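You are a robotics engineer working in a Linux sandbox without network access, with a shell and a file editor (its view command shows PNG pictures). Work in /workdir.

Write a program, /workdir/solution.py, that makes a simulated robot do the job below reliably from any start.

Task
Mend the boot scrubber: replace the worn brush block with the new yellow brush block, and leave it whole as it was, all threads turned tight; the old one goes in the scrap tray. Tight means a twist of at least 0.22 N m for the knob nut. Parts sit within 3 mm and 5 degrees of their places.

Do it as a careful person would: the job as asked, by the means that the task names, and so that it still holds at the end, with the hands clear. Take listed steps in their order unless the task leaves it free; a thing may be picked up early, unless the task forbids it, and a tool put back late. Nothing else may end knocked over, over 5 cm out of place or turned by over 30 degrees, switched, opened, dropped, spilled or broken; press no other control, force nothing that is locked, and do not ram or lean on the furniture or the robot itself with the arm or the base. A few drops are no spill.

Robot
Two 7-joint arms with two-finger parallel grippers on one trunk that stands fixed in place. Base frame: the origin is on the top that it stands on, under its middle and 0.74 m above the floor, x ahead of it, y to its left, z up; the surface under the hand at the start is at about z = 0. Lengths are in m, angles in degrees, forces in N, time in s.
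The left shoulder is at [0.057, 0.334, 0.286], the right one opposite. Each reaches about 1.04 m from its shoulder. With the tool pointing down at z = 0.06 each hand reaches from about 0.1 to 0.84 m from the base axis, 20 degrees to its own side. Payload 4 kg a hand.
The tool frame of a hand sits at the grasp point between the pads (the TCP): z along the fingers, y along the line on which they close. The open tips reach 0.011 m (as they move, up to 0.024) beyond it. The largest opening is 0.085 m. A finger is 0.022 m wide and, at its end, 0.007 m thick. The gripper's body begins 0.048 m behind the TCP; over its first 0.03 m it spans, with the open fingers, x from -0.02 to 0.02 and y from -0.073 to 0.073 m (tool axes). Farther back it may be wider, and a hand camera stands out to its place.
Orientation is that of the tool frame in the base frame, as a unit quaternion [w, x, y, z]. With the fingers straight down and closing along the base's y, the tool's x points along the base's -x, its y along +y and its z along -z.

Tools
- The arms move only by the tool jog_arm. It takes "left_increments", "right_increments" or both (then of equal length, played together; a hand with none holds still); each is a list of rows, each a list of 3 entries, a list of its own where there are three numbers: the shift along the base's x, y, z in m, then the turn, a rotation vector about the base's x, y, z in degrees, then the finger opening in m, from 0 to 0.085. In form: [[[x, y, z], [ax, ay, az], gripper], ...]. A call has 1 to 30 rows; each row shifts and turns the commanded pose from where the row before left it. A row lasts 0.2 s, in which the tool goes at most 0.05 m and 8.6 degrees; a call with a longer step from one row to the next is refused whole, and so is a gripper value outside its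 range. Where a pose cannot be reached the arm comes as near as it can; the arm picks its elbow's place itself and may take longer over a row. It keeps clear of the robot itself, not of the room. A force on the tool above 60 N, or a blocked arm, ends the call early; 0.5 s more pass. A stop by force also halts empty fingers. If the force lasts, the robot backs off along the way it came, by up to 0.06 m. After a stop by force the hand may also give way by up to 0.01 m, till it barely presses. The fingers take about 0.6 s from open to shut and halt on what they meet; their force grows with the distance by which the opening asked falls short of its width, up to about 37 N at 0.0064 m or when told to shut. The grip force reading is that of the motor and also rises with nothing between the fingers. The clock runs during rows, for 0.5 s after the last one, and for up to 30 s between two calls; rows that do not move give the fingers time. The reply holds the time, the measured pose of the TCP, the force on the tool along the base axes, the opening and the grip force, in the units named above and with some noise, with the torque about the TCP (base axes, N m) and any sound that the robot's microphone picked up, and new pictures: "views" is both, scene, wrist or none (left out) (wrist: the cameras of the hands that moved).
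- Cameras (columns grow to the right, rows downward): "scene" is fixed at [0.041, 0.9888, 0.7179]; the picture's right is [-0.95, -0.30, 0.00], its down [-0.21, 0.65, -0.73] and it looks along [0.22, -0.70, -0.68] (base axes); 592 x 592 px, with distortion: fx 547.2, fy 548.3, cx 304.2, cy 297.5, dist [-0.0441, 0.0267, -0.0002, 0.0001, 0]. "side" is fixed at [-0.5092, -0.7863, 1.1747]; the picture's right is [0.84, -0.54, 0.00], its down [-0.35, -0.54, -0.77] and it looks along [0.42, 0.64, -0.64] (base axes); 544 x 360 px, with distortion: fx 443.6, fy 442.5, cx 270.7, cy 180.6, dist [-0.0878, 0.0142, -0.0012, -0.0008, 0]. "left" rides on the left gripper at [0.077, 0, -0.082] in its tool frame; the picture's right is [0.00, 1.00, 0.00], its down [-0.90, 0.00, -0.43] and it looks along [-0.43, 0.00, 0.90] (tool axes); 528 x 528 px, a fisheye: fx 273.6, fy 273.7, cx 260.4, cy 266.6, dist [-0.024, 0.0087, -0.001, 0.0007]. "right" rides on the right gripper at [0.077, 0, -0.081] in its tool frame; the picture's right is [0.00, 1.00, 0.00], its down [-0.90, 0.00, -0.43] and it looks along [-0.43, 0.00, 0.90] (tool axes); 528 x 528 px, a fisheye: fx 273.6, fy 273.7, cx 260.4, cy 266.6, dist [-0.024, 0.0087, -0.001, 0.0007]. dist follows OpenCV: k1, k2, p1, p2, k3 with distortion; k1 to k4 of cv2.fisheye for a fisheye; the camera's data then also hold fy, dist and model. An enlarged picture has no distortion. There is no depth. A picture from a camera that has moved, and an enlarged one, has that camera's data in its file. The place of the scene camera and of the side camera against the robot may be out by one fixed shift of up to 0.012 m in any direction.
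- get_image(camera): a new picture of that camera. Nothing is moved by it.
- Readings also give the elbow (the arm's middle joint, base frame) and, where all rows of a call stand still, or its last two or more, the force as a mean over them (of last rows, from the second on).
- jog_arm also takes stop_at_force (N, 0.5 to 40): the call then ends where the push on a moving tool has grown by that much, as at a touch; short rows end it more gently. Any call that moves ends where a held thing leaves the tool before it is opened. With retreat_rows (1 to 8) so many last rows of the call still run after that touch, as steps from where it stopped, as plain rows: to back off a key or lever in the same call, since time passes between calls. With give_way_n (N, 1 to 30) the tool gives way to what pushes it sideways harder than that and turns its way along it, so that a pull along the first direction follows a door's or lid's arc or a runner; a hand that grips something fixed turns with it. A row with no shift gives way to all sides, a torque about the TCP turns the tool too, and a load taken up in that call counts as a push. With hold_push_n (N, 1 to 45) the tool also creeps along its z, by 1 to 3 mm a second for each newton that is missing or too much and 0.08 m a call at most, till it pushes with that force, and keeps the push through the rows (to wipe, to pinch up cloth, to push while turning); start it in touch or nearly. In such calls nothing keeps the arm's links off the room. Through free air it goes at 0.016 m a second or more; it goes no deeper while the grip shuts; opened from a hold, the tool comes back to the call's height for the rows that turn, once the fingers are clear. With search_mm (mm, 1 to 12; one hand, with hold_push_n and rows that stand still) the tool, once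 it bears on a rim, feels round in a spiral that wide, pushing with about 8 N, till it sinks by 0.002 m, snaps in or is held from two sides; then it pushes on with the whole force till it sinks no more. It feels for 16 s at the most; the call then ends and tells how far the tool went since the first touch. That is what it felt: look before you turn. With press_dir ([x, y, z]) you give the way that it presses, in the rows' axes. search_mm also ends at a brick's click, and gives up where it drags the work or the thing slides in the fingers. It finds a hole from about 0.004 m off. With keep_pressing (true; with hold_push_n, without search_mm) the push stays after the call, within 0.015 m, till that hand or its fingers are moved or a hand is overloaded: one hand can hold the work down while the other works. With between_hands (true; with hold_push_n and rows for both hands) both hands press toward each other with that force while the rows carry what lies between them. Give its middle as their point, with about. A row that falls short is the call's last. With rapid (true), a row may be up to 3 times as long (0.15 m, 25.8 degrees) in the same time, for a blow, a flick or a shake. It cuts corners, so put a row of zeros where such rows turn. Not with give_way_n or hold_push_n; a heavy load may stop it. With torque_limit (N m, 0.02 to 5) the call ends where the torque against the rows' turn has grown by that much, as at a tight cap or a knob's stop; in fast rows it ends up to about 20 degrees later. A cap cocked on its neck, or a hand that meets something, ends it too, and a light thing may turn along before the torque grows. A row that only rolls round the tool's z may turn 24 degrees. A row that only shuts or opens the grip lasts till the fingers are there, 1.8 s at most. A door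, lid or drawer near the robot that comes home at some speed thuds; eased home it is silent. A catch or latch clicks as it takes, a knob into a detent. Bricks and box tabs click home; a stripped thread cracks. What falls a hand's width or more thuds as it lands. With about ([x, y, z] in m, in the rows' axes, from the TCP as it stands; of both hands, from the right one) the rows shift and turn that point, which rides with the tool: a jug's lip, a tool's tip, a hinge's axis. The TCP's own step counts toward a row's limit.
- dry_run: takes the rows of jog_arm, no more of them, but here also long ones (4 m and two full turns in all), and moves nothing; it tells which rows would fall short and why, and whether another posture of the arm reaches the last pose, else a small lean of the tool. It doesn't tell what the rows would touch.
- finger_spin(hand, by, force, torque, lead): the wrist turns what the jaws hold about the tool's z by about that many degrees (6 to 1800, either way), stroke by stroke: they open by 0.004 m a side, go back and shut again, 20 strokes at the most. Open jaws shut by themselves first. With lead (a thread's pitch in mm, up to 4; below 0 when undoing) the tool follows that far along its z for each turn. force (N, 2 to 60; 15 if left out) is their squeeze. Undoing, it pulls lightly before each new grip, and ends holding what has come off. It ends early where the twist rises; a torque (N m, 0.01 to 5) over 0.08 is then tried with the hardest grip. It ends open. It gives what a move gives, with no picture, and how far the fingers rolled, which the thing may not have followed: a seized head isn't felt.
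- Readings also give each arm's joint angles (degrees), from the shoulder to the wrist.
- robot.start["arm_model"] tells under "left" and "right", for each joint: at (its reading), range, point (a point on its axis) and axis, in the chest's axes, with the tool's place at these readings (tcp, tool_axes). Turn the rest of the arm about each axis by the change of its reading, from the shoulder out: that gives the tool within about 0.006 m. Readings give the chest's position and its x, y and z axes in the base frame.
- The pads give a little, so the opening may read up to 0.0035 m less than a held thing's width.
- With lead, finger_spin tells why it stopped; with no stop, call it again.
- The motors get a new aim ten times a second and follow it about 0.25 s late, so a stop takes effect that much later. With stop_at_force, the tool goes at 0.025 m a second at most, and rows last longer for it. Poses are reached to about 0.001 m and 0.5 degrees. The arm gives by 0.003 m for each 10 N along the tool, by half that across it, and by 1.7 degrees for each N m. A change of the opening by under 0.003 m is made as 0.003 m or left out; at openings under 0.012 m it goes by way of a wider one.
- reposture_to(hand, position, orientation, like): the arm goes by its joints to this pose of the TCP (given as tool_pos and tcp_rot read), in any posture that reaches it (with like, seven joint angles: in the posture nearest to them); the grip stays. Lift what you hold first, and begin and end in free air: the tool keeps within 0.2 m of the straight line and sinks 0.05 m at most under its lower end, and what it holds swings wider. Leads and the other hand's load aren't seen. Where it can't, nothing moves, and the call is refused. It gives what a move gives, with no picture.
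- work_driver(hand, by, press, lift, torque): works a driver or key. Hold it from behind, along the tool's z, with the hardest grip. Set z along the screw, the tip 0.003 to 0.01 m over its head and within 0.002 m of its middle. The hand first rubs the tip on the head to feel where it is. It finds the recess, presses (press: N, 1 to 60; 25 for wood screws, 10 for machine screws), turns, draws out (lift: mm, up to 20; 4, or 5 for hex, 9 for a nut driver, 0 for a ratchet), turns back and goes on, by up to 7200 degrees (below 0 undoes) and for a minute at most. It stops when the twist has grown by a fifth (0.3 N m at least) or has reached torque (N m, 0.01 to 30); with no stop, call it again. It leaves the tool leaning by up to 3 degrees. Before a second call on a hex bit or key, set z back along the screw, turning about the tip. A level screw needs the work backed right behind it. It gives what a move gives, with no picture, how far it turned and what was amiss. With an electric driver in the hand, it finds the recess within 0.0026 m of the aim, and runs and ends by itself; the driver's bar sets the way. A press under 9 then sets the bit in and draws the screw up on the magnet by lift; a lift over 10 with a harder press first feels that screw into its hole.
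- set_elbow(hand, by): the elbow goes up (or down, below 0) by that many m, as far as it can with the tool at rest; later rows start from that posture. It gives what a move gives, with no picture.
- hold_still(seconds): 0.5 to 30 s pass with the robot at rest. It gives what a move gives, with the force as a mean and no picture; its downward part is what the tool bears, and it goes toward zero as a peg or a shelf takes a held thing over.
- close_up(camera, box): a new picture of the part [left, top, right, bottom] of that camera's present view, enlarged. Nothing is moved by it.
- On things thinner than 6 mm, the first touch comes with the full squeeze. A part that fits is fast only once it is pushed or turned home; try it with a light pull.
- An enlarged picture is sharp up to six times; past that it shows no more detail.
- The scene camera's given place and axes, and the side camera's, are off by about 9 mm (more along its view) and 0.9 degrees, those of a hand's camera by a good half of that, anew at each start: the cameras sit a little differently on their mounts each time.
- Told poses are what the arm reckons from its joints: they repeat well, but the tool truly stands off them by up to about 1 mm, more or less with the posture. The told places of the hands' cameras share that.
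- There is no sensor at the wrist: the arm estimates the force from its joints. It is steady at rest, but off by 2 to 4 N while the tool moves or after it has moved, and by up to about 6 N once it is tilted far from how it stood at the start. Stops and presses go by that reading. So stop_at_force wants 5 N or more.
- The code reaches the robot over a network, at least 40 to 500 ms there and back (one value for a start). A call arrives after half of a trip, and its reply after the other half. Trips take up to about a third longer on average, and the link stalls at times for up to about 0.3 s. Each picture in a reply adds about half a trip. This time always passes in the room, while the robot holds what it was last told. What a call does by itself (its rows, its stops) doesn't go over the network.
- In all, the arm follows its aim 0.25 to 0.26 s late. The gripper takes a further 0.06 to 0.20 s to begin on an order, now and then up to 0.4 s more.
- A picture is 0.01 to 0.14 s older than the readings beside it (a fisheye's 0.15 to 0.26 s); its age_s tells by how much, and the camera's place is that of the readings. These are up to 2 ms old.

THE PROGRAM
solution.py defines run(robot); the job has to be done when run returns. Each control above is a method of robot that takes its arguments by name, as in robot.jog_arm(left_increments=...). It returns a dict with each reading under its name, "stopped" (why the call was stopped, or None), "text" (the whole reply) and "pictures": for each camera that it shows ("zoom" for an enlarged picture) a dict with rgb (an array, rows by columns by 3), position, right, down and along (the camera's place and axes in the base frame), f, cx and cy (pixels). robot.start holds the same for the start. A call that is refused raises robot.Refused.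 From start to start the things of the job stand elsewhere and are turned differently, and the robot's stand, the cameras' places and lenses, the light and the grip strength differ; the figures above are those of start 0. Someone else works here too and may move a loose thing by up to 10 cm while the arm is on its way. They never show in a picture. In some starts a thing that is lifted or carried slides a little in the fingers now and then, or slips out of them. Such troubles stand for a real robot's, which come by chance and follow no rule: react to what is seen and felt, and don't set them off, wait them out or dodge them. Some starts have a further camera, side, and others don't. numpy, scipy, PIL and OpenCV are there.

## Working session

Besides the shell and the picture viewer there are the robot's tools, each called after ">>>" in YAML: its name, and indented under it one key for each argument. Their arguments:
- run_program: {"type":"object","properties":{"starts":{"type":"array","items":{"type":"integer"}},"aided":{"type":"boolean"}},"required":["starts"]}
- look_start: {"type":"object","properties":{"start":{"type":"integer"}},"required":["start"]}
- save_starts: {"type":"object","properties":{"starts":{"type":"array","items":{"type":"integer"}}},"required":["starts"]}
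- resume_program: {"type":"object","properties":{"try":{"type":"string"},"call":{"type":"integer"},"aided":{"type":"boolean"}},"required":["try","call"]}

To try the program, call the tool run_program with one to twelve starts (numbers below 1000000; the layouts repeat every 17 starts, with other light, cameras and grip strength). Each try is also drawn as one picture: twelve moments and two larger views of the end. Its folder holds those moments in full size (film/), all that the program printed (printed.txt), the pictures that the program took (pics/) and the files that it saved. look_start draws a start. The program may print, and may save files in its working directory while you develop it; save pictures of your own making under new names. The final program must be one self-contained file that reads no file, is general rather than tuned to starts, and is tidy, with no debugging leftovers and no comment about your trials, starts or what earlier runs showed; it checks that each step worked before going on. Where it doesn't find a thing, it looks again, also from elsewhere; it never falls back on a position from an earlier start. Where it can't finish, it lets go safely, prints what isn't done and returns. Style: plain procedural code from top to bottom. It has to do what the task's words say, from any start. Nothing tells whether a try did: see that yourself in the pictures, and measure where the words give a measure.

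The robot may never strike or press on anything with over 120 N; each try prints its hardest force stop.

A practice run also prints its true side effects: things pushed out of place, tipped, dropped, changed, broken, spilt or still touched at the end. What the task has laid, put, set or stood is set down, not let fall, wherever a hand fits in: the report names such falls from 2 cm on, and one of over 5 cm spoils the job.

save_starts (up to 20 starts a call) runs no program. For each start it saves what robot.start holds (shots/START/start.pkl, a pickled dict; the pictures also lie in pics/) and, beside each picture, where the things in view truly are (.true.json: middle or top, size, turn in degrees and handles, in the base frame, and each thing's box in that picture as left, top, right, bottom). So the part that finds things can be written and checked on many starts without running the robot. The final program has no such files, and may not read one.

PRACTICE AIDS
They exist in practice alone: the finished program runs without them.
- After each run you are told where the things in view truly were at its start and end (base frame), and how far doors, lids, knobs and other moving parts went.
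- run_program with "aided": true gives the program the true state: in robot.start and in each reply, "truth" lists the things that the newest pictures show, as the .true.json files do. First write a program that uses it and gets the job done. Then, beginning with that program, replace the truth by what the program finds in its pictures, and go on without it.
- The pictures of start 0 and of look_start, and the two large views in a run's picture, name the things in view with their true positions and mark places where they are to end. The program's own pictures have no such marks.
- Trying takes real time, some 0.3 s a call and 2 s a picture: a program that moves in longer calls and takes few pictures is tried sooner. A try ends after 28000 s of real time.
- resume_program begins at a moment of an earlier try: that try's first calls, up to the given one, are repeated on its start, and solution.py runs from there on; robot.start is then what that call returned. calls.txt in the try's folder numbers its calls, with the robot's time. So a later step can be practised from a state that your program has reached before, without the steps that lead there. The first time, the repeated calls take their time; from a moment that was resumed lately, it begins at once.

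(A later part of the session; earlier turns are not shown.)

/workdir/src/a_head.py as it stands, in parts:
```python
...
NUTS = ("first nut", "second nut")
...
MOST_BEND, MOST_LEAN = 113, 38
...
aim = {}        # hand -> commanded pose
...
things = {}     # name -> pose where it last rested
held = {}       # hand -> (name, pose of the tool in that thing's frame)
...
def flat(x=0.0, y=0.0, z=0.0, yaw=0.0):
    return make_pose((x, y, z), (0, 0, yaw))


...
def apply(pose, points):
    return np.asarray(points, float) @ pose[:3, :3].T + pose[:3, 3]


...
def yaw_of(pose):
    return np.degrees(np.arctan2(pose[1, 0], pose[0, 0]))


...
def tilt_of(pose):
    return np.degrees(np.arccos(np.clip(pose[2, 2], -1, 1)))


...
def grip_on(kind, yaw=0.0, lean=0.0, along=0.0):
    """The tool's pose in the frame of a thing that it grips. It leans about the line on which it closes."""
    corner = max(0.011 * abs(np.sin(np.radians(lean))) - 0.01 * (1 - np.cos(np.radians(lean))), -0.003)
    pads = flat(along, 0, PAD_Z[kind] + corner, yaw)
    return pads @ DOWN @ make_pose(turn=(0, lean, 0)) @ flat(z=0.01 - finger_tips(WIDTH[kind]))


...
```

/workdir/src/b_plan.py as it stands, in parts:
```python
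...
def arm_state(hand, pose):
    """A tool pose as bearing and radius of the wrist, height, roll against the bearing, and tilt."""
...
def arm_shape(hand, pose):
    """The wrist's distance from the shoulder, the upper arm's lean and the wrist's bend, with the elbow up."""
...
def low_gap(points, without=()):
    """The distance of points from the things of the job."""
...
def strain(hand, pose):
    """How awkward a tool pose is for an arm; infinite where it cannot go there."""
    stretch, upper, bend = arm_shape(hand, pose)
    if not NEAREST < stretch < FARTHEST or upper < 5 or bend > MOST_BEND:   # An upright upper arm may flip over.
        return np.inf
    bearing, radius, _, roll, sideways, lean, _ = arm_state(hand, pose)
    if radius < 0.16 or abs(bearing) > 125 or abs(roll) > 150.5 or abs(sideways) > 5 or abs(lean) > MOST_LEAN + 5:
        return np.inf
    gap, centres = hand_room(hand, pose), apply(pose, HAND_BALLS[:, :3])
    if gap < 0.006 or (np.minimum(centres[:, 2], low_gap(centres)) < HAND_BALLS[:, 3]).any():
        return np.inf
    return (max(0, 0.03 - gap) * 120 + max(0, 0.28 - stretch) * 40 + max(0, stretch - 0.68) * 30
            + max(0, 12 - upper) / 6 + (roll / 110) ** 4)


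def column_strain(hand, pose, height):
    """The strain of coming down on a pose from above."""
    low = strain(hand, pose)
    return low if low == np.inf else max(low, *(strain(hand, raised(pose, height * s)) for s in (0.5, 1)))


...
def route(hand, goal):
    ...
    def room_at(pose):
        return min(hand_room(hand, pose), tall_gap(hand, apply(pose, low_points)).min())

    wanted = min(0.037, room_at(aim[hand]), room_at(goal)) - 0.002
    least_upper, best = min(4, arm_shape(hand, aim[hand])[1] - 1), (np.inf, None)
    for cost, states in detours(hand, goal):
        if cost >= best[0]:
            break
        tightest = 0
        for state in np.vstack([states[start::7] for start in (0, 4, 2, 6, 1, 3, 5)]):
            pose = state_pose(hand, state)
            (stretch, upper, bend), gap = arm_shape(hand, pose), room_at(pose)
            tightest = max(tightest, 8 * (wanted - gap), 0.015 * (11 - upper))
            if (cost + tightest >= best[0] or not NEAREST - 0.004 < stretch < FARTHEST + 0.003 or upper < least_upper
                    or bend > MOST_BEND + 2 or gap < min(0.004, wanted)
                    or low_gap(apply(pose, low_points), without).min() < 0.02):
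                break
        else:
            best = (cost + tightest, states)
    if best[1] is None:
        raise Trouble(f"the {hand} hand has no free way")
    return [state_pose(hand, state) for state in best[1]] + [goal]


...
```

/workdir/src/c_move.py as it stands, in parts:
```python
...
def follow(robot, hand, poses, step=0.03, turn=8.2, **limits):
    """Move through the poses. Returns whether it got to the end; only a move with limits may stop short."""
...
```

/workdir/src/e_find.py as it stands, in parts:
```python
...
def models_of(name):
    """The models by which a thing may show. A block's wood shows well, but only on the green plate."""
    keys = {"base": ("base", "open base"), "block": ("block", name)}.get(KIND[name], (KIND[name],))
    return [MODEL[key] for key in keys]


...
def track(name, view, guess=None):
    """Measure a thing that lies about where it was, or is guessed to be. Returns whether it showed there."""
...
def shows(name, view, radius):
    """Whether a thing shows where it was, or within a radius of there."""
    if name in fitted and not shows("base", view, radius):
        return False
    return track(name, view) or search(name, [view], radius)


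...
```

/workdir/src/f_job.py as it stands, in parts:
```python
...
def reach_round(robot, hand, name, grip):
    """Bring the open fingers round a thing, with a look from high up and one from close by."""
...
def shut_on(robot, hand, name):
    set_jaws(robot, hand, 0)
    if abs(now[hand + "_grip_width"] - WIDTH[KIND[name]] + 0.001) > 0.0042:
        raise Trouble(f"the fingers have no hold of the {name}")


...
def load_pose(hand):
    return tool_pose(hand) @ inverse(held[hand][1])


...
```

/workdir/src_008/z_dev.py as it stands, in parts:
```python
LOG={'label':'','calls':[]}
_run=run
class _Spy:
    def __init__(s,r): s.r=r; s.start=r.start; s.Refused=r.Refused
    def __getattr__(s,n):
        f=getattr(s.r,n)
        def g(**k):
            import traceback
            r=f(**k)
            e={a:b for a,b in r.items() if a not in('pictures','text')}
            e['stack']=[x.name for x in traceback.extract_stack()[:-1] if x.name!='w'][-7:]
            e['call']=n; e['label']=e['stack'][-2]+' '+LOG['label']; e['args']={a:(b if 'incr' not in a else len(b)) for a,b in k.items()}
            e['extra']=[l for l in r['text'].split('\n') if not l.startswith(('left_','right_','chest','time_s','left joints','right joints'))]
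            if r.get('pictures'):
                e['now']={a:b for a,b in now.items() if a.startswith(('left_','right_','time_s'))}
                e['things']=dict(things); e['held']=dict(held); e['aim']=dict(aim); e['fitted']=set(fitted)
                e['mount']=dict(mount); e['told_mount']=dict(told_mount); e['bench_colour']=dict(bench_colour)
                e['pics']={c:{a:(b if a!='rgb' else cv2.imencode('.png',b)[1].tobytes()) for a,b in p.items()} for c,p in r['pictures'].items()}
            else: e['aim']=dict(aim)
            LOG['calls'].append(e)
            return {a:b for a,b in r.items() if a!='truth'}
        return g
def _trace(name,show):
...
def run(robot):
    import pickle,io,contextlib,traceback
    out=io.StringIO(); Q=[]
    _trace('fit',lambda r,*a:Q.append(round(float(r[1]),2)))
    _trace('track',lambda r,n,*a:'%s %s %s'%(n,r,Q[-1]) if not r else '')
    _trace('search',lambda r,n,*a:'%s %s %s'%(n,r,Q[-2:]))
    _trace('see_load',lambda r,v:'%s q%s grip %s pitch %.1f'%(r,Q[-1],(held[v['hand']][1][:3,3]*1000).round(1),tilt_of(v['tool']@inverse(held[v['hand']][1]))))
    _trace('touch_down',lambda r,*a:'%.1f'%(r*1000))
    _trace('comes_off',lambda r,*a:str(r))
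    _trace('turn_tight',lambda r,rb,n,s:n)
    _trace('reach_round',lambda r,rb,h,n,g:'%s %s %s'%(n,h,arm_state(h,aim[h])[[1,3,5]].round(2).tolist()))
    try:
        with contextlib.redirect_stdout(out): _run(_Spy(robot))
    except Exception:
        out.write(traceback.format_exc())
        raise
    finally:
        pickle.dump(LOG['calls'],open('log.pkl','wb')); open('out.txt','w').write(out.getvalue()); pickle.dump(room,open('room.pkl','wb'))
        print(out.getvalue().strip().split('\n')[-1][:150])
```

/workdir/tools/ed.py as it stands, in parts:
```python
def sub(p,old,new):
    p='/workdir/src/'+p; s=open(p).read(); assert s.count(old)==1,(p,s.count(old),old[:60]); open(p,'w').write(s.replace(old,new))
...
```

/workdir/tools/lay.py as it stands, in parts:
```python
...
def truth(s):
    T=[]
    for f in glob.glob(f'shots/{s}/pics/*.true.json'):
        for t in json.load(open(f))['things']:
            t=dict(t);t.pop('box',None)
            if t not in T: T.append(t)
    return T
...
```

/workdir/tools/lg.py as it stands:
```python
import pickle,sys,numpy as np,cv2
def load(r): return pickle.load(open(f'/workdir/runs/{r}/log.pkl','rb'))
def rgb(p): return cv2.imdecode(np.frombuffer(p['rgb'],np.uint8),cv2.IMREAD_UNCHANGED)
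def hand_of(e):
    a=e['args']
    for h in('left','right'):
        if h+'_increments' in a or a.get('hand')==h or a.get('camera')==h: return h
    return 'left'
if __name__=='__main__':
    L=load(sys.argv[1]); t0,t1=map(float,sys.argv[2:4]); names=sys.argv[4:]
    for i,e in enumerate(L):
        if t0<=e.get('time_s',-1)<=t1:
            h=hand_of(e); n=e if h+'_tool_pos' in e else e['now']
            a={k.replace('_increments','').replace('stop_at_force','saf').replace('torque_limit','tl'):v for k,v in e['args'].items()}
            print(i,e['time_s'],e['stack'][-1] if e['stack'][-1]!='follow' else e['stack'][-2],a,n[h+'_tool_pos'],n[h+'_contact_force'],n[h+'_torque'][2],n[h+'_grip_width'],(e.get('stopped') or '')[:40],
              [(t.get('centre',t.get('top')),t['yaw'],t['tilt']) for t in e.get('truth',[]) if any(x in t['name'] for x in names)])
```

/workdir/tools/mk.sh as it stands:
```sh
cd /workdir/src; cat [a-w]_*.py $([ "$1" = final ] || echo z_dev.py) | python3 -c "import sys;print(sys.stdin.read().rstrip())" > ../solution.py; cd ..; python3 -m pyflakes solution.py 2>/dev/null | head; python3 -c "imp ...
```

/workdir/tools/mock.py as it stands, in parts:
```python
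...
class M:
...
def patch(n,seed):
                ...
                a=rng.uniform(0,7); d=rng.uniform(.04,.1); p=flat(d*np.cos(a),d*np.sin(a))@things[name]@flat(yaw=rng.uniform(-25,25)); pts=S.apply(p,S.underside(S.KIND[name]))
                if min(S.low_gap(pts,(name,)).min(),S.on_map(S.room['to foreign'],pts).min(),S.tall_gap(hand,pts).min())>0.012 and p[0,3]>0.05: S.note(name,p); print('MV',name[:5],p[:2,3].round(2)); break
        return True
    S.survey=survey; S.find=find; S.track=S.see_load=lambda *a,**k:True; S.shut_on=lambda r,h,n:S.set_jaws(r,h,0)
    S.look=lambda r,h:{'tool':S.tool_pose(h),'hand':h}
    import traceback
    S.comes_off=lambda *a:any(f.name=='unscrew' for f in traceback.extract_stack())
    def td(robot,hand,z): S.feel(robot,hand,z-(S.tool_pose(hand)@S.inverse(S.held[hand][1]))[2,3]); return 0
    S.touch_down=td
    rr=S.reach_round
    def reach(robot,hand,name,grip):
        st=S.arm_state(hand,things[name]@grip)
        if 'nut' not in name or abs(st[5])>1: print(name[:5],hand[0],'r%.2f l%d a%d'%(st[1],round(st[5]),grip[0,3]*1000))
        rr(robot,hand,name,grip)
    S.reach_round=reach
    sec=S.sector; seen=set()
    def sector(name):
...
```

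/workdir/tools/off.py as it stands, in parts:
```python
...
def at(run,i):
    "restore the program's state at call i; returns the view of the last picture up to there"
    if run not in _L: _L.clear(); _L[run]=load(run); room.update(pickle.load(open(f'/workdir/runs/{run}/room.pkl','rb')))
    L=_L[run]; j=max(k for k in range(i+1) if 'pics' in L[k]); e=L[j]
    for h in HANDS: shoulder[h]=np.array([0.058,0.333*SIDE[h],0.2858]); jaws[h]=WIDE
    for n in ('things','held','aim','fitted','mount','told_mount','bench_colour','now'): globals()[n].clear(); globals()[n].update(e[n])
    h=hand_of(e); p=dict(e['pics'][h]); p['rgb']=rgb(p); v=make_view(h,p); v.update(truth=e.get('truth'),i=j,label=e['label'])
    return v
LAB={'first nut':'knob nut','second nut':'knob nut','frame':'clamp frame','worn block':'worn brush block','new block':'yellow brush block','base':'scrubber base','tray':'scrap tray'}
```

```bash
cd /workdir && cat > /tmp/t1.py <<'E'
exec(open('/workdir/tools/off.py').read())
import time
_fit=fit; Q=[]
def fit(*a,**k):
    r=_fit(*a,**k); Q.append(round(float(r[1]),2)); return r
for i in (383,385,393):
    v=at('008_start49',i); Q.clear(); t=time.time()
    things['second nut']=flat(0.320,0.061)
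    ok=shows('second nut',v,0.16); p=things['second nut']
    print(i,ok,'%.1fs'%(time.time()-t),Q,(apply(p,(0,0,.016))*1000).round(1),round(tilt_of(p)),round(yaw_of(p)),[(t['centre'],t['tilt']) for t in v['truth'] if 'nut' in t['name']][-1])
# upright loose nuts
bad=0;n=0;M=[]
for run in ('008_start34','008_start37','008_start41','008_start48'):
    L=load(run)
    for i,e in enumerate(L):
        if 'pics' in e and e['stack'][-2] in('find','reach_round') and 'nut' in e['label'] and not e['held']:
            name=e['label'].split(' ',1)[1]
            if name in e['fitted']: continue
            v=at(run,i); Q.clear(); ok=track(name,v); M.append((Q[0],Q[2],max(Q[3:]),round(tilt_of(things[name]))))
print(M)
E
python3 /tmp/t1.py
```

```text
383 True 2.6s [0.13, 0.13, 0.21, 0.41, 0.4, 0.4, 0.4, 0.88, 0.86, 0.9, 0.76, 0.48, 0.29, 0.42, 0.43] [325.5  56.9  14.9] 72 166 ([0.324, 0.055, 0.015], 72)
385 True 2.4s [0.28, 0.28, 0.15, 0.49, 0.48, 0.46, 0.79, 0.79, 0.71, 0.75, 0.77, 0.79, 0.44, 0.43, 0.49] [324.2  58.1  14.9] 72 164 ([0.324, 0.055, 0.015], 72)
393 True 1.2s [0.08, 0.08, 0.21, 0.42, 0.38, 0.42, 0.41, 0.9, 0.92, 0.91, 0.8, 0.31, 0.38, 0.43, 0.42] [325.1  56.5  14.9] 72 166 ([0.324, 0.055, 0.015], 72)
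[(0.91, 0.26, 0.43, 0), (0.87, 0.25, 0.41, 0), (0.86, 0.28, 0.43, 0), (0.71, 0.17, 0.35, 0), (0.87, 0.28, 0.42, 0), (0.7, 0.18, 0.36, 0), (0.94, 0.26, 0.43, 0), (0.91, 0.28, 0.42, 0), (0.91, 0.26, 0.41, 0), (0.67, 0.13, 0.36, 0), (0.94, 0.29, 0.46, 0), (0.71, 0.17, 0.34, 0), (0.94, 0.3, 0.46, 0), (0.89, 0.29, 0.44, 0), (0.89, 0.25, 0.42, 0), (0.78, 0.09, 0.34, 0), (0.81, 0.31, 0.51, 0), (0.77, 0.1, 0.36, 0), (0.94, 0.29, 0.42, 0), (0.91, 0.26, 0.44, 0), (0.89, 0.25, 0.42, 0), (0.75, 0.14, 0.4, 0), (0.89, 0.27, 0.49, 0), (0.84, 0.25, 0.4, 0), (0.74, 0.13, 0.42, 0), (0.86, 0.28, 0.41, 0), (0.71, 0.07, 0.39, 0)]
```

```bash
cd /workdir && cat > /tmp/t2.py <<'E'
import sys; sys.argv=['x']
exec(open('tools/mock.py').read())
import traceback
importlib.reload(S); patch(8,0); m=M(8)
r=S.route
def route(h,g):
    try: return r(h,g)
    except S.Trouble:
        print([f.name for f in traceback.extract_stack()][-7:],S.arm_state(h,S.aim[h]).round(3),S.arm_state(h,g).round(3),S.arm_shape(h,S.aim[h]),S.arm_shape(h,g),{k:v[:2,3].round(2) for k,v in S.things.items()}); sys.exit()
S.route=route; S._run(m)
E
python3 /tmp/t2.py | tail -3; cat tools/lay.py | head -20; python3 - <<'E'
import sys,pickle; sys.path.insert(0,'/workdir/tools')
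for n in range(17):
    s=pickle.load(open(f'/workdir/shots/{n}/start.pkl','rb')); print(n,s['left_tool_pos'],s['right_tool_pos'])
from lg import *
for r in ('008_start34','008_start35','007_start17','007_start18'):
    e=load(r)[0]; print(r,e['left_tool_pos'],e['right_tool_pos'])
E
```

```text
['attempt', 'fit_on', 'bring', 'come_over', 'travel', 'go', 'route'] [-6.90760e+01  7.06000e-01  5.00000e-02  1.08076e+02 -1.90000e-02
 -2.19890e+01  4.00000e-03] [-7.7001e+01  5.3400e-01  9.5000e-02  2.9790e+00 -1.9000e-02 -2.1989e+01
  4.0000e-03] (np.float64(0.7078152978256425), np.float64(72.3649901937084), np.float64(70.20908417232755)) (np.float64(0.5424763899022562), np.float64(44.486703696853986), np.float64(71.45733960581593)) {'base': array([ 0.18, -0.06]), 'first nut': array([0.3 , 0.06]), 'second nut': array([ 0.26, -0.26]), 'frame': array([0.44, 0.2 ]), 'worn block': array([0.26, 0.29]), 'new block': array([ 0.22, -0.4 ]), 'tray': array([0.26, 0.3 ])}
import json,pickle,glob,sys
import numpy as np
from PIL import Image
def truth(s):
    T=[]
    for f in glob.glob(f'shots/{s}/pics/*.true.json'):
        for t in json.load(open(f))['things']:
            t=dict(t);t.pop('box',None)
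            if t not in T: T.append(t)
    return T
if __name__=='__main__':
  for s in map(int,sys.argv[1:]):
    st=pickle.load(open(f'shots/{s}/start.pkl','rb'))
    print('==',s,list(st['pictures']),st['left_tool_pos'],st['right_tool_pos'],st['chest position'],st['pictures']['scene']['position'], st['arm_model']['left']['point'][0],st['arm_model']['right']['point'][0])
    for t in sorted(truth(s),key=lambda t:t['name']):
        if 'centre' in t: print('  ',t['name'],t['centre'],t['size'],t['yaw'],t['foot_top_z'])
0 [0.4294, 0.6505, 0.2556] [0.3759, 0.0069, 0.3147]
1 [0.4376, 0.3222, 0.2959] [0.3607, -0.105, 0.3539]
2 [0.4145, 0.4598, 0.3403] [0.376, 0.0156, 0.2646]
3 [0.4579, 0.5925, 0.2753] [0.3716, 0.0558, 0.2985]
4 [0.364, 0.0957, 0.3534] [0.4864, -0.2423, 0.3122]
5 [0.4208, 0.3438, 0.3163] [0.4567, -0.0535, 0.2587]
6 [0.5064, 0.3515, 0.3224] [0.4535, -0.0766, 0.3418]
7 [0.4571, 0.0495, 0.2607] [0.5242, -0.482, 0.3034]
8 [0.5378, 0.0791, 0.2958] [0.429, -0.3339, 0.3124]
9 [0.4695, 0.4149, 0.2957] [0.3741, -0.0353, 0.3274]
10 [0.365, 0.0905, 0.3349] [0.4061, -0.3619, 0.322]
11 [0.4279, 0.5196, 0.2709] [0.3724, 0.0531, 0.3081]
12 [0.4464, 0.3103, 0.2805] [0.4501, -0.0935, 0.3166]
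13 [0.4807, 0.3519, 0.2704] [0.3758, -0.0168, 0.3429]
14 [0.4723, 0.5433, 0.252] [0.3695, 0.07, 0.3528]
15 [0.4204, 0.4424, 0.2712] [0.3755, 0.0177, 0.3244]
16 [0.4371, 0.1448, 0.3308] [0.4876, -0.2395, 0.3266]
008_start34 [0.4086, 0.6313, 0.3712] [0.4515, 0.0863, 0.2745]
008_start35 [0.538, 0.3737, 0.37] [0.3743, -0.0443, 0.3419]
007_start17 [0.4647, 0.5593, 0.3709] [0.3757, 0.0153, 0.3215]
007_start18 [0.393, 0.2385, 0.3702] [0.365, -0.0914, 0.3377]
```

```bash
cd /workdir && cat > /tmp/e2.py <<'E'
import sys; sys.path.insert(0,'/workdir/tools')
from ed import *
sub('b_plan.py','''            (stretch, upper, bend), gap = arm_shape(hand, pose), room_at(pose)
            tightest = max(tightest, 8 * (wanted - gap), 0.015 * (11 - upper))
''','''            stretch, upper, bend = arm_shape(hand, pose)
            gap, below = room_at(pose), low_gap(apply(pose, low_points), without).min()
            tightest = max(tightest, 8 * (wanted - gap), 0.015 * (11 - upper), 20 * (0.022 - below))
''')
sub('b_plan.py','''                    or bend > MOST_BEND + 2 or gap < min(0.004, wanted)
                    or low_gap(apply(pose, low_points), without).min() < 0.02):''','''                    or bend > MOST_BEND + 2 or gap < min(0.004, wanted) or below < 0.013):''')
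sub('z_dev.py','''            r=f(**k)
''','''            r=_faulty(s.r,f,n,k)
''')
sub('z_dev.py','''class _Spy:''','''#FAULTS
ARMED={}
def _faulty(robot,f,n,k):
    h=next((h for h in held if h+'_increments' in k),None)
    if 'rows' in ARMED and h:
        rows=k[h+'_increments']
        if len(rows)>=ARMED['rows']:
            m=ARMED.pop('rows'); off=ARMED.pop('off',0)
            f(**{h+'_increments':rows[:m]+[[[off,off/2,0],[0,0,0],0.0]]*3})
            print('DROP',held[h][0])
            f(**{h+'_increments':[[[0,0,0],[0,0,0],0.07]]})
            f(**{h+'_increments':[[[0,0,0.03],[0,0,0],0.07]]})
            r=dict(f(**{h+'_increments':[[[0,0,0],[0,0,0],0.0]]})); r['stopped']='dropped'
            return r
        ARMED['rows']-=len(rows)
    return f(**k)
def _inject(robot):
    b=[t for t in robot.start.get('truth') or [] if t['name']=='clamp frame']
    if not b or 'BASES' not in globals(): return
    lay=int(np.argmin([np.hypot(*(np.array(p)-b[0]['centre'][:2])) for p in BASES])); F=FAULTS.get(lay,{}); count={}
    print('layout',lay,F)
    _lift,_steer,_aside=lift,steer,set_aside
    def lift_(robot,hand,name):
        _lift(robot,hand,name); key=(name,'new block' in fitted)
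        if key in F: ARMED['rows'],ARMED['off']=F.pop(key)
    def steer_(robot,hand,place):
        _steer(robot,hand,place); key=(held[hand][0],'bias')
        if key in F: print('BIAS'); follow(robot,hand,[flat(*F.pop(key))@aim[hand]],step=0.002)
    def aside_(robot,hand,for_both=False):
        name=held[hand][0]; n=F.pop((name,'tip'),0)
        if not n: return _aside(robot,hand,for_both)
        held[hand]=(name,grip_on('nut',0,0)); _aside(robot,hand)
        for lean in (-38,110)[:n]:
            gs=[grip_on('nut',y,s*lean) for y in range(0,360,30) for s in (1,-1)]
            g=min(gs,key=lambda g:column_strain(hand,things[name]@g,0.08))
            reach_round(robot,hand,name,g); shut_on(robot,hand,name); _lift(robot,hand,name)
            held[hand]=(name,grip_on('nut',0,-38*np.sign(arm_state(hand,aim[hand])[5]))); _aside(robot,hand); print('TIPPED',round(tilt_of(things[name])))
    globals().update(lift=lift_,steer=steer_,set_aside=aside_)
class _Spy:''')
sub('z_dev.py','''        with contextlib.redirect_stdout(out): _run(_Spy(robot))''','''        with contextlib.redirect_stdout(out): _inject(robot); _run(_Spy(robot))''')
sub('z_dev.py','''    _trace('track',lambda r,n,*a:'%s %s %s'%(n,r,Q[-1]) if not r else '')
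    _trace('search',lambda r,n,*a:'%s %s %s'%(n,r,Q[-2:]))
''','''    def tr(r,n,*a):
        q=max(Q[-(15 if n in NUTS and n not in fitted else len(models_of(n))):]); LOG['calls'][-1].setdefault('q',[]).append((n,q))
        return '%s %s %s'%(n,r,q)+(' z%d t%d'%(things[n][2,3]*1000,tilt_of(things[n])) if r else '') if not r or q<0.45 and n!='base' or tilt_of(things[n])>20 else ''
    _trace('track',tr)
    _trace('search',lambda r,n,*a:'%s %s'%(n,r))
    _trace('sinks_in',lambda r,rb,h,z:'%s %.1f'%(r,1000*(load_pose(h)[2,3]-z)))
''')
E
python3 /tmp/e2.py; cat > tools/faults.py <<'E'
# faults.py "<dict>" : write the fault table into z_dev
import sys,re; sys.path.insert(0,'/workdir/tools')
from lay import truth
B=[[t for t in truth(n) if t['name']=='clamp frame'][0]['centre'][:2] for n in range(17)]
p='/workdir/src/z_dev.py'; s=open(p).read()
s=re.sub(r'#FAULTS.*?ARMED=',lambda m:"#FAULTS\nBASES=%s\nN1,N2,FR,WB,NB='first nut','second nut','frame','worn block','new block'\nFAULTS=%s\nARMED="%(B,sys.stdin.read().strip()),s,count=1,flags=re.S); open(p,'w').write(s)
E
python3 tools/faults.py <<'E'
{1:{(N1,False):(1,0.004),(NB,False):(2,0),(N2,'bias'):(0.002,0.002)},
 4:{(N2,False):(2,0.008),(WB,False):(1,0.004),(FR,'bias'):(0.002,-0.002)},
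 5:{(FR,False):(1,0.004),(N1,'tip'):2,(NB,'bias'):(0.003,0.003)},
 6:{(N1,False):(2,-0.01),(N2,'tip'):1,(N1,'bias'):(-0.003,0.0)},
 9:{(FR,False):(2,-0.012),(N2,True):(6,0),(N1,'bias'):(0,0.003)},
 12:{(WB,False):(9,0),(N2,'tip'):2,(FR,'bias'):(-0.003,0.0)},
 13:{(N1,'tip'):1,(NB,False):(10,0),(FR,True):(3,0)},
 16:{(N2,False):(1,-0.003),(FR,True):(12,0),(NB,'bias'):(-0.003,0.003)}}
E
bash tools/mk.sh; python3 tools/mock.py 8 | cut -c1-300
```

```text
1386 solution.py
== 8 cpu25 t875 top0.11 S r 0 195|S l 0 210|frame l r0.41 l0 a0|worn r r0.27 l0 a0|new b l r0.71 l-22 a-4|At 378 s: the left hand has no free way.|new b l r0.71 l0 a0|frame l r0.40 l0 a0|OK|
```

>>> run_program:
  starts: [42,45,48,49,35,38,39,23,26,29,47,33]
  aided: true

```text
start 42: the program ran to its end; ended at 1288 s after 585 calls; force stops 0; side effects: none; picture: runs/009_start42/film.png
truly, at the start (base frame, m): scrubber base middle [0.184, -0.064, 0.021], turned -74.0 degrees; yellow brush block middle [0.222, -0.053, 0.029], turned -74.0 degrees; yellow brush block middle [0.219, -0.405, 0.022], turned -141.0 degrees; clamp frame middle [0.184, -0.064, 0.048], turned -74.0 degrees; knob nut middle [0.151, 0.053, 0.045], turned -74.0 degrees; knob nut middle [0.218, -0.181, 0.045], turned -74.0 degrees; worn brush block middle [0.147, -0.075, 0.029], turned -74.0 degrees; scrap tray top [0.26, 0.295, 0.004], turned -90.0 degrees; leaflet middle [0.555, -0.201, 0.133], turned -94.0 degrees
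truly, at the end (base frame, m): scrubber base middle [0.185, -0.064, 0.021], turned -74.0 degrees; yellow brush block middle [0.222, -0.053, 0.029], turned -74.0 degrees; yellow brush block middle [0.148, -0.075, 0.029], turned 106.0 degrees; clamp frame middle [0.184, -0.064, 0.048], turned -74.0 degrees; knob nut middle [0.151, 0.053, 0.045], turned -146.0 degrees; knob nut middle [0.219, -0.181, 0.045], turned -27.0 degrees; worn brush block middle [0.264, 0.292, 0.026], turned -90.0 degrees; scrap tray top [0.26, 0.295, 0.004], turned -90.0 degrees; repair log book middle [0.32, -0.635, 0.009], turned -93.0 degrees
The scrubber is mended.

start 45: the program ran to its end; ended at 1263 s after 677 calls; force stops 0; side effects: none; picture: runs/009_start45/film.png
truly, at the start (base frame, m): scrubber base middle [0.256, 0.32, 0.021], turned -66.0 degrees; yellow brush block middle [0.292, 0.335, 0.029], turned -66.0 degrees; yellow brush block middle [0.126, -0.016, 0.022], turned 71.0 degrees; clamp frame middle [0.256, 0.32, 0.048], turned -66.0 degrees; knob nut middle [0.207, 0.432, 0.045], turned -66.0 degrees; knob nut middle [0.304, 0.208, 0.045], turned -66.0 degrees; worn brush block middle [0.22, 0.304, 0.029], turned -66.0 degrees; scrap tray top [0.31, 0.645, 0.004], turned -90.0 degrees; leaflet middle [0.541, 0.361, 0.133], turned -88.0 degrees; scrap tray middle [0.31, 0.645, 0.018], turned -90.0 degrees; repair log book middle [0.37, -0.285, 0.009], turned -93.0 degrees
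truly, at the end (base frame, m): scrubber base middle [0.254, 0.319, 0.021], turned -67.0 degrees; yellow brush block middle [0.29, 0.334, 0.029], turned -67.0 degrees; yellow brush block middle [0.218, 0.303, 0.029], turned 114.0 degrees; clamp frame middle [0.254, 0.319, 0.048], turned -67.0 degrees; knob nut middle [0.206, 0.431, 0.045], turned -120.0 degrees; knob nut middle [0.302, 0.207, 0.045], turned 3.0 degrees; worn brush block middle [0.317, 0.645, 0.026], turned 90.0 degrees; scrap tray top [0.31, 0.645, 0.004], turned -90.0 degrees; scrap tray middle [0.31, 0.645, 0.018], turned -90.0 degrees
The scrubber is mended.

start 48: the program ran to its end; ended at 1269 s after 569 calls; force stops 0; side effects: none; picture: runs/009_start48/film.png
truly, at the start (base frame, m): scrubber base middle [0.211, 0.129, 0.021], turned -97.0 degrees; yellow brush block middle [0.25, 0.124, 0.029], turned -97.0 degrees; yellow brush block middle [0.169, -0.142, 0.022], turned 40.0 degrees; clamp frame middle [0.211, 0.129, 0.048], turned -97.0 degrees; knob nut middle [0.227, 0.25, 0.045], turned -97.0 degrees; knob nut middle [0.196, 0.008, 0.045], turned -97.0 degrees; worn brush block middle [0.173, 0.134, 0.029], turned -97.0 degrees; scrap tray top [0.21, 0.545, 0.004], turned -90.0 degrees; leaflet middle [0.505, 0.24, 0.133], turned -78.0 degrees; scrap tray middle [0.21, 0.545, 0.018], turned -90.0 degrees
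truly, at the end (base frame, m): scrubber base middle [0.213, 0.13, 0.021], turned -97.0 degrees; yellow brush block middle [0.252, 0.125, 0.029], turned -97.0 degrees; yellow brush block middle [0.175, 0.134, 0.029], turned -97.0 degrees; clamp frame middle [0.212, 0.13, 0.048], turned -97.0 degrees; knob nut middle [0.227, 0.251, 0.045], turned -137.0 degrees; knob nut middle [0.199, 0.009, 0.045], turned 68.0 degrees; worn brush block middle [0.211, 0.544, 0.026], turned 90.0 degrees; scrap tray top [0.21, 0.545, 0.004], turned -90.0 degrees; scrap tray middle [0.21, 0.545, 0.018], turned -90.0 degrees
The scrubber is mended.

start 49: the program ran to its end; ended at 1292 s after 710 calls; force stops 0; side effects: none; picture: runs/009_start49/film.png
truly, at the start (base frame, m): scrubber base middle [0.236, 0.276, 0.021], turned -89.0 degrees; yellow brush block middle [0.275, 0.277, 0.029], turned -89.0 degrees; yellow brush block middle [0.21, 0.004, 0.022], turned 158.0 degrees; clamp frame middle [0.236, 0.276, 0.048], turned -89.0 degrees; knob nut middle [0.233, 0.398, 0.045], turned -89.0 degrees; knob nut middle [0.239, 0.154, 0.045], turned -89.0 degrees; worn brush block middle [0.197, 0.275, 0.029], turned -89.0 degrees; scrap tray top [0.21, 0.645, 0.004], turned -90.0 degrees; scrap tray middle [0.21, 0.645, 0.018], turned -90.0 degrees; leaflet middle [0.512, 0.256, 0.133], turned -76.0 degrees
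truly, at the end (base frame, m): scrubber base middle [0.236, 0.275, 0.021], turned -89.0 degrees; yellow brush block middle [0.275, 0.276, 0.029], turned -89.0 degrees; yellow brush block middle [0.197, 0.275, 0.029], turned -88.0 degrees; clamp frame middle [0.235, 0.276, 0.048], turned -89.0 degrees; knob nut middle [0.233, 0.397, 0.045], turned -116.0 degrees; knob nut middle [0.239, 0.153, 0.045], turned -108.0 degrees; worn brush block middle [0.21, 0.649, 0.026], turned 91.0 degrees; scrap tray top [0.21, 0.645, 0.004], turned -90.0 degrees; scrap tray middle [0.21, 0.645, 0.018], turned -90.0 degrees
The scrubber is mended.

start 35: the program ran to its end; ended at 1465 s after 550 calls; force stops 0; side effects: none; picture: runs/009_start35/film.png
truly, at the start (base frame, m): scrubber base middle [0.361, 0.063, 0.021], turned 167.0 degrees; yellow brush block middle [0.352, 0.025, 0.029], turned 167.0 degrees; yellow brush block middle [0.058, 0.153, 0.022], turned 94.0 degrees; clamp frame middle [0.361, 0.063, 0.048], turned 167.0 degrees; knob nut middle [0.479, 0.035, 0.045], turned 167.0 degrees; knob nut middle [0.242, 0.091, 0.045], turned 167.0 degrees; worn brush block middle [0.37, 0.101, 0.029], turned 167.0 degrees; scrap tray top [0.745, 0.09, 0.004], turned 180.0 degrees; leaflet middle [0.368, -0.216, 0.133], turned 169.0 degrees; scrap tray middle [0.745, 0.09, 0.018], turned 180.0 degrees
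truly, at the end (base frame, m): scrubber base middle [0.36, 0.064, 0.021], turned 166.0 degrees; yellow brush block middle [0.351, 0.026, 0.029], turned 166.0 degrees; yellow brush block middle [0.37, 0.102, 0.029], turned -14.0 degrees; clamp frame middle [0.361, 0.064, 0.048], turned 166.0 degrees; knob nut middle [0.518, 0.127, 0.02], turned 85.0 degrees; knob nut middle [0.241, 0.093, 0.046], turned -163.0 degrees; worn brush block middle [0.747, 0.088, 0.026], turned 180.0 degrees; scrap tray top [0.745, 0.09, 0.004], turned 180.0 degrees; recorder lid middle [0.075, -0.77, 0.021], turned 0.0 degrees; leaflet middle [0.38, -0.536, 0.133], turned 0.0 degrees; recorder case middle [0.35, -0.922, 0.025], turned 0.0 degrees; cell board middle [0.085, -0.935, 0.011], turned 0.0 degrees
Not done: screw on the first nut; tighten the second nut; tighten the first nut; check the second nut

start 38: the program ran to its end; ended at 587 s after 254 calls; force stops 0; side effects: none; picture: runs/009_start38/film.png
truly, at the start (base frame, m): scrubber base middle [0.308, -0.101, 0.021], turned -149.0 degrees; yellow brush block middle [0.328, -0.134, 0.029], turned -149.0 degrees; yellow brush block middle [0.37, -0.357, 0.022], turned -134.0 degrees; clamp frame middle [0.308, -0.101, 0.048], turned -149.0 degrees; knob nut middle [0.413, -0.038, 0.045], turned -149.0 degrees; knob nut middle [0.203, -0.164, 0.045], turned -149.0 degrees; worn brush block middle [0.288, -0.068, 0.029], turned -149.0 degrees; scrap tray top [0.31, 0.345, 0.004], turned -90.0 degrees; leaflet middle [0.628, 0.012, 0.133], turned -89.0 degrees; repair log book middle [0.37, -0.585, 0.009], turned -93.0 degrees; scrap tray middle [0.31, 0.345, 0.018], turned -90.0 degrees
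truly, at the end (base frame, m): scrubber base middle [0.308, -0.1, 0.021], turned -149.0 degrees; yellow brush block middle [0.328, -0.134, 0.029], turned -149.0 degrees; yellow brush block middle [0.37, -0.357, 0.022], turned -134.0 degrees; clamp frame middle [0.601, -0.38, 0.023], turned -149.0 degrees; knob nut middle [0.321, 0.08, 0.016], turned -44.0 degrees; knob nut middle [0.221, 0.02, 0.016], turned 72.0 degrees; worn brush block middle [0.3, -0.06, 0.033], turned -149.0 degrees; scrap tray top [0.31, 0.345, 0.004], turned -90.0 degrees; repair log book middle [0.37, -0.585, 0.009], turned -93.0 degrees
Not done: scrap the worn block; fit the new block; fit the frame; screw on the second nut; screw on the first nut; tighten the second nut; tighten the

start 39: the program ran to its end; ended at 1191 s after 595 calls; force stops 0; side effects: none; picture: runs/009_start39/film.png
truly, at the start (base frame, m): scrubber base middle [0.452, 0.074, 0.021], turned 175.0 degrees; yellow brush block middle [0.448, 0.035, 0.029], turned 175.0 degrees; yellow brush block middle [0.12, 0.125, 0.022], turned -129.0 degrees; clamp frame middle [0.452, 0.074, 0.048], turned 175.0 degrees; knob nut middle [0.573, 0.063, 0.045], turned 175.0 degrees; knob nut middle [0.33, 0.084, 0.045], turned 175.0 degrees; worn brush block middle [0.455, 0.113, 0.029], turned 175.0 degrees; scrap tray top [0.745, 0.09, 0.004], turned 180.0 degrees; leaflet middle [0.372, -0.17, 0.133], turned 180.0 degrees; scrap tray middle [0.745, 0.09, 0.018], turned 180.0 degrees
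truly, at the end (base frame, m): scrubber base middle [0.451, 0.074, 0.021], turned 175.0 degrees; yellow brush block middle [0.448, 0.035, 0.029], turned 175.0 degrees; yellow brush block middle [0.455, 0.113, 0.029], turned 175.0 degrees; clamp frame middle [0.452, 0.074, 0.048], turned 175.0 degrees; knob nut middle [0.573, 0.064, 0.045], turned 174.0 degrees; knob nut middle [0.33, 0.084, 0.045], turned -74.0 degrees; worn brush block middle [0.745, 0.091, 0.026], turned 180.0 degrees; scrap tray top [0.745, 0.09, 0.004], turned 180.0 degrees; recorder lid middle [0.075, -0.77, 0.021], turned 0.0 degrees; leaflet middle [0.38, -0.536, 0.133], turned 0.0 degrees; recorder case middle [0.35, -0.922, 0.025], turned 0.0 degrees; cell board middle [0.085, -0.935, 0.011], turned 0.0 degrees
The scrubber is mended.

start 23: the program ran to its end; ended at 1547 s after 657 calls; force stops 0; side effects: none; picture: runs/009_start23/film.png
truly, at the start (base frame, m): scrubber base middle [0.188, 0.032, 0.021], turned -91.0 degrees; yellow brush block middle [0.227, 0.031, 0.029], turned -91.0 degrees; yellow brush block middle [0.36, -0.361, 0.022], turned 149.0 degrees; clamp frame middle [0.188, 0.032, 0.048], turned -91.0 degrees; knob nut middle [0.19, 0.154, 0.045], turned -91.0 degrees; knob nut middle [0.187, -0.09, 0.045], turned -91.0 degrees; worn brush block middle [0.149, 0.032, 0.029], turned -91.0 degrees; scrap tray top [0.26, 0.395, 0.004], turned -90.0 degrees; leaflet middle [0.596, -0.115, 0.133], turned -92.0 degrees; scrap tray middle [0.26, 0.395, 0.018], turned -90.0 degrees
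truly, at the end (base frame, m): scrubber base middle [0.189, 0.03, 0.021], turned -90.0 degrees; yellow brush block middle [0.228, 0.03, 0.029], turned -90.0 degrees; yellow brush block middle [0.15, 0.031, 0.029], turned -90.0 degrees; clamp frame middle [0.188, 0.03, 0.048], turned -91.0 degrees; knob nut middle [0.19, 0.152, 0.045], turned 12.0 degrees; knob nut middle [0.188, -0.092, 0.045], turned -7.0 degrees; worn brush block middle [0.262, 0.398, 0.026], turned -89.0 degrees; scrap tray top [0.26, 0.395, 0.004], turned -90.0 degrees; repair log book middle [0.32, -0.535, 0.009], turned -93.0 degrees
The scrubber is mended.

start 26: the program ran to its end; ended at 1682 s after 663 calls; force stops 0; side effects: none; picture: runs/009_start26/film.png
truly, at the start (base frame, m): scrubber base middle [0.368, 0.143, 0.021], turned 140.0 degrees; yellow brush block middle [0.343, 0.113, 0.029], turned 140.0 degrees; yellow brush block middle [0.103, 0.126, 0.022], turned -71.0 degrees; clamp frame middle [0.368, 0.143, 0.048], turned 140.0 degrees; knob nut middle [0.461, 0.064, 0.045], turned 140.0 degrees; knob nut middle [0.275, 0.222, 0.045], turned 140.0 degrees; worn brush block middle [0.394, 0.173, 0.029], turned 140.0 degrees; scrap tray top [0.745, 0.09, 0.004], turned 180.0 degrees; leaflet middle [0.481, -0.232, 0.133], turned -166.0 degrees
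truly, at the end (base frame, m): scrubber base middle [0.368, 0.143, 0.021], turned 140.0 degrees; yellow brush block middle [0.343, 0.113, 0.029], turned 140.0 degrees; yellow brush block middle [0.394, 0.172, 0.029], turned -41.0 degrees; clamp frame middle [0.369, 0.142, 0.048], turned 139.0 degrees; knob nut middle [0.461, 0.063, 0.045], turned -177.0 degrees; knob nut middle [0.275, 0.222, 0.045], turned 60.0 degrees; worn brush block middle [0.743, 0.09, 0.026], turned -180.0 degrees; scrap tray top [0.745, 0.09, 0.004], turned 180.0 degrees; recorder lid middle [0.075, -0.77, 0.021], turned 0.0 degrees; leaflet middle [0.38, -0.536, 0.133], turned 0.0 degrees; recorder case middle [0.35, -0.922, 0.025], turned 0.0 degrees; cell board middle [0.085, -0.935, 0.011], turned 0.0 degrees
The scrubber is mended.

start 29: the program ran to its end; ended at 1630 s after 776 calls; force stops 0; side effects: none; picture: runs/009_start29/film.png
truly, at the start (base frame, m): scrubber base middle [0.431, 0.115, 0.021], turned 121.0 degrees; yellow brush block middle [0.398, 0.095, 0.029], turned 121.0 degrees; yellow brush block middle [0.123, -0.07, 0.022], turned 101.0 degrees; clamp frame middle [0.431, 0.115, 0.048], turned 121.0 degrees; knob nut middle [0.494, 0.01, 0.045], turned 121.0 degrees; knob nut middle [0.368, 0.219, 0.045], turned 121.0 degrees; worn brush block middle [0.465, 0.135, 0.029], turned 121.0 degrees; scrap tray top [0.745, 0.09, 0.004], turned 180.0 degrees; leaflet middle [0.489, -0.215, 0.133], turned -180.0 degrees
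truly, at the end (base frame, m): scrubber base middle [0.43, 0.114, 0.021], turned 121.0 degrees; yellow brush block middle [0.397, 0.095, 0.029], turned 121.0 degrees; yellow brush block middle [0.464, 0.134, 0.029], turned 121.0 degrees; clamp frame middle [0.43, 0.115, 0.048], turned 121.0 degrees; knob nut middle [0.493, 0.01, 0.045], turned 31.0 degrees; knob nut middle [0.368, 0.219, 0.045], turned 56.0 degrees; worn brush block middle [0.747, 0.094, 0.026], turned 179.0 degrees; scrap tray top [0.745, 0.09, 0.004], turned -180.0 degrees; recorder lid middle [0.075, -0.77, 0.021], turned 0.0 degrees; leaflet middle [0.38, -0.536, 0.133], turned 0.0 degrees; recorder case middle [0.35, -0.922, 0.025], turned 0.0 degrees; cell board middle [0.085, -0.935, 0.011], turned 0.0 degrees
The scrubber is mended.

start 47: the program ran to its end; ended at 1452 s after 623 calls; force stops 0; side effects: none; picture: runs/009_start47/film.png
truly, at the start (base frame, m): scrubber base middle [0.403, 0.17, 0.021], turned 169.0 degrees; yellow brush block middle [0.396, 0.131, 0.029], turned 169.0 degrees; yellow brush block middle [0.11, -0.036, 0.022], turned -73.0 degrees; clamp frame middle [0.403, 0.17, 0.048], turned 169.0 degrees; knob nut middle [0.523, 0.147, 0.045], turned 169.0 degrees; knob nut middle [0.283, 0.192, 0.045], turned 169.0 degrees; worn brush block middle [0.41, 0.208, 0.029], turned 169.0 degrees; scrap tray top [0.745, 0.09, 0.004], turned 180.0 degrees; leaflet middle [0.48, -0.23, 0.133], turned -165.0 degrees
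truly, at the end (base frame, m): scrubber base middle [0.403, 0.169, 0.021], turned 169.0 degrees; yellow brush block middle [0.396, 0.131, 0.029], turned 169.0 degrees; yellow brush block middle [0.41, 0.207, 0.029], turned -11.0 degrees; clamp frame middle [0.403, 0.17, 0.048], turned 169.0 degrees; knob nut middle [0.523, 0.147, 0.045], turned -177.0 degrees; knob nut middle [0.283, 0.192, 0.045], turned 168.0 degrees; worn brush block middle [0.747, 0.091, 0.026], turned 180.0 degrees; scrap tray top [0.745, 0.09, 0.004], turned -180.0 degrees; recorder lid middle [0.075, -0.77, 0.021], turned 0.0 degrees; leaflet middle [0.38, -0.536, 0.133], turned 0.0 degrees; recorder case middle [0.35, -0.922, 0.025], turned 0.0 degrees; cell board middle [0.085, -0.935, 0.011], turned 0.0 degrees
The scrubber is mended.

start 33: the program ran to its end; ended at 489 s after 217 calls; force stops 0; side effects: none; picture: runs/009_start33/film.png
truly, at the start (base frame, m): scrubber base middle [0.231, -0.023, 0.021], turned -43.0 degrees; yellow brush block middle [0.258, 0.005, 0.029], turned -43.0 degrees; yellow brush block middle [0.226, -0.301, 0.022], turned 131.0 degrees; clamp frame middle [0.231, -0.023, 0.048], turned -43.0 degrees; knob nut middle [0.142, 0.06, 0.045], turned -43.0 degrees; knob nut middle [0.32, -0.107, 0.045], turned -43.0 degrees; worn brush block middle [0.204, -0.052, 0.029], turned -43.0 degrees; scrap tray top [0.26, 0.295, 0.004], turned -90.0 degrees; leaflet middle [0.578, -0.152, 0.133], turned -85.0 degrees; scrap tray middle [0.26, 0.295, 0.018], turned -90.0 degrees
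truly, at the end (base frame, m): scrubber base middle [0.231, -0.023, 0.021], turned -43.0 degrees; yellow brush block middle [0.257, 0.005, 0.029], turned -43.0 degrees; yellow brush block middle [0.226, -0.301, 0.022], turned 131.0 degrees; clamp frame middle [0.231, -0.023, 0.048], turned -43.0 degrees; knob nut middle [0.301, 0.12, 0.016], turned -75.0 degrees; knob nut middle [0.375, -0.336, 0.016], turned 114.0 degrees; worn brush block middle [0.204, -0.052, 0.029], turned -43.0 degrees; scrap tray top [0.26, 0.295, 0.004], turned -90.0 degrees; repair log book middle [0.32, -0.635, 0.009], turned -93.0 degrees
Not done: take off the second nut; take off the frame; scrap the worn block; fit the new block; fit the frame; screw on the second nut; screw on the f
```

```bash
cd /workdir; for r in runs/009*; do echo "$(basename $r): $(grep -E '^At|DROP|BIAS|TIPPED|sinks_in False|touch_down ([3-9]|1[0-9])' $r/out.txt | sed -E 's/^At ([0-9]+) s: the/\1/; s/^#[0-9]+ //; s/touch_down/TD/' | cut -c1-60| paste -sd'|')"; done
```

```text
009_start23: DROP first nut|205 first nut has slipped.|235 first nut is not where it was.|268 first nut is not where it was.|302 first nut is not where it was.|336 first nut is not where it was.|370 first nut is not where it was.|431s TD 3.7|TIPPED 72|679 right hand stopped: stopped in row 3 (right hand): the h|814 frame has moved.|832 frame is not where it was.|914 second nut needs another grip.|BIAS|1168s TD 5.4
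009_start26: DROP frame|494 frame has slipped.|520 frame is not where it was.|599s TD 3.4|DROP second nut|782 second nut has slipped.|822 second nut is not where it was.|858 second nut is not where it was.|933 second nut needs another grip.|1004 second nut needs another grip.|1069 second nut needs another grip.|BIAS|1302s TD 4.7
009_start29: 113 scrubber, the tray and the new block are not all to be s|225 scrubber, the tray and the new block are not all to be s|338 scrubber, the tray and the new block are not all to be s|TIPPED 72|TIPPED 0|DROP worn block|865 worn block has slipped.|886 worn block is not where it was.|994 frame has slipped.|BIAS|1046 second nut is not where it was.|1099 second nut needs another grip.|1154 second nut needs another grip.
009_start33: DROP second nut|335 second nut has slipped.|373 second nut is not where it was.|394 second nut has moved.|412 second nut is not where it was.|430 second nut has moved.|446 second nut is not where it was.|464 second nut has moved.|481 second nut is not where it was.
009_start35: 127 scrubber, the tray and the new block are not all to be s|255 scrubber, the tray and the new block are not all to be s|DROP first nut|493 first nut has slipped.|523 first nut is not where it was.|550 first nut is not where it was.|578 first nut is not where it was.|631s TD 8.5|DROP new block|921 new block has slipped.|BIAS|1101s TD 4.7|1274s TD 3.0|1280 first nut needs another grip.|1364 first nut does not sit in its place.|1397 first nut has moved.|1424 first nut is not where it was.|1450 first nut is not where it was.|At 1464 s: no hand can take the first nut.|At 1464 s: no hand can take the first nut.|At 1464 s: no hand can take the first nut.
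009_start38: DROP second nut|360 second nut has slipped.|392 second nut is not where it was.|414 second nut is not where it was.|DROP worn block|541 worn block has slipped.|572 fingers do not get round the worn block.|At 586 s: no hand can take the worn block.|At 586 s: no hand can take the worn block.|At 586 s: no hand can take the worn block.|At 586 s: no hand can take the worn block.|At 586 s: no hand can take the worn block.|At 586 s: no hand can take the worn block.
009_start39: TIPPED 72|281 first nut has moved.|DROP frame|494 frame has slipped.|BIAS|630s TD 8.5|641s sinks_in False 4.5
009_start42: 515 new block has moved.|573 left hand has no free way.
009_start45: 575 new block does not show clearly in the fingers.
009_start47: TIPPED 72|DROP new block|572 new block has slipped.|604 new block is not where it was.|DROP frame|695 frame has slipped.|991s TD 5.8|996 first nut needs another grip.
009_start48: 512 new block has moved.|548 new block is not where it was.
009_start49: 647s TD 13.2
```

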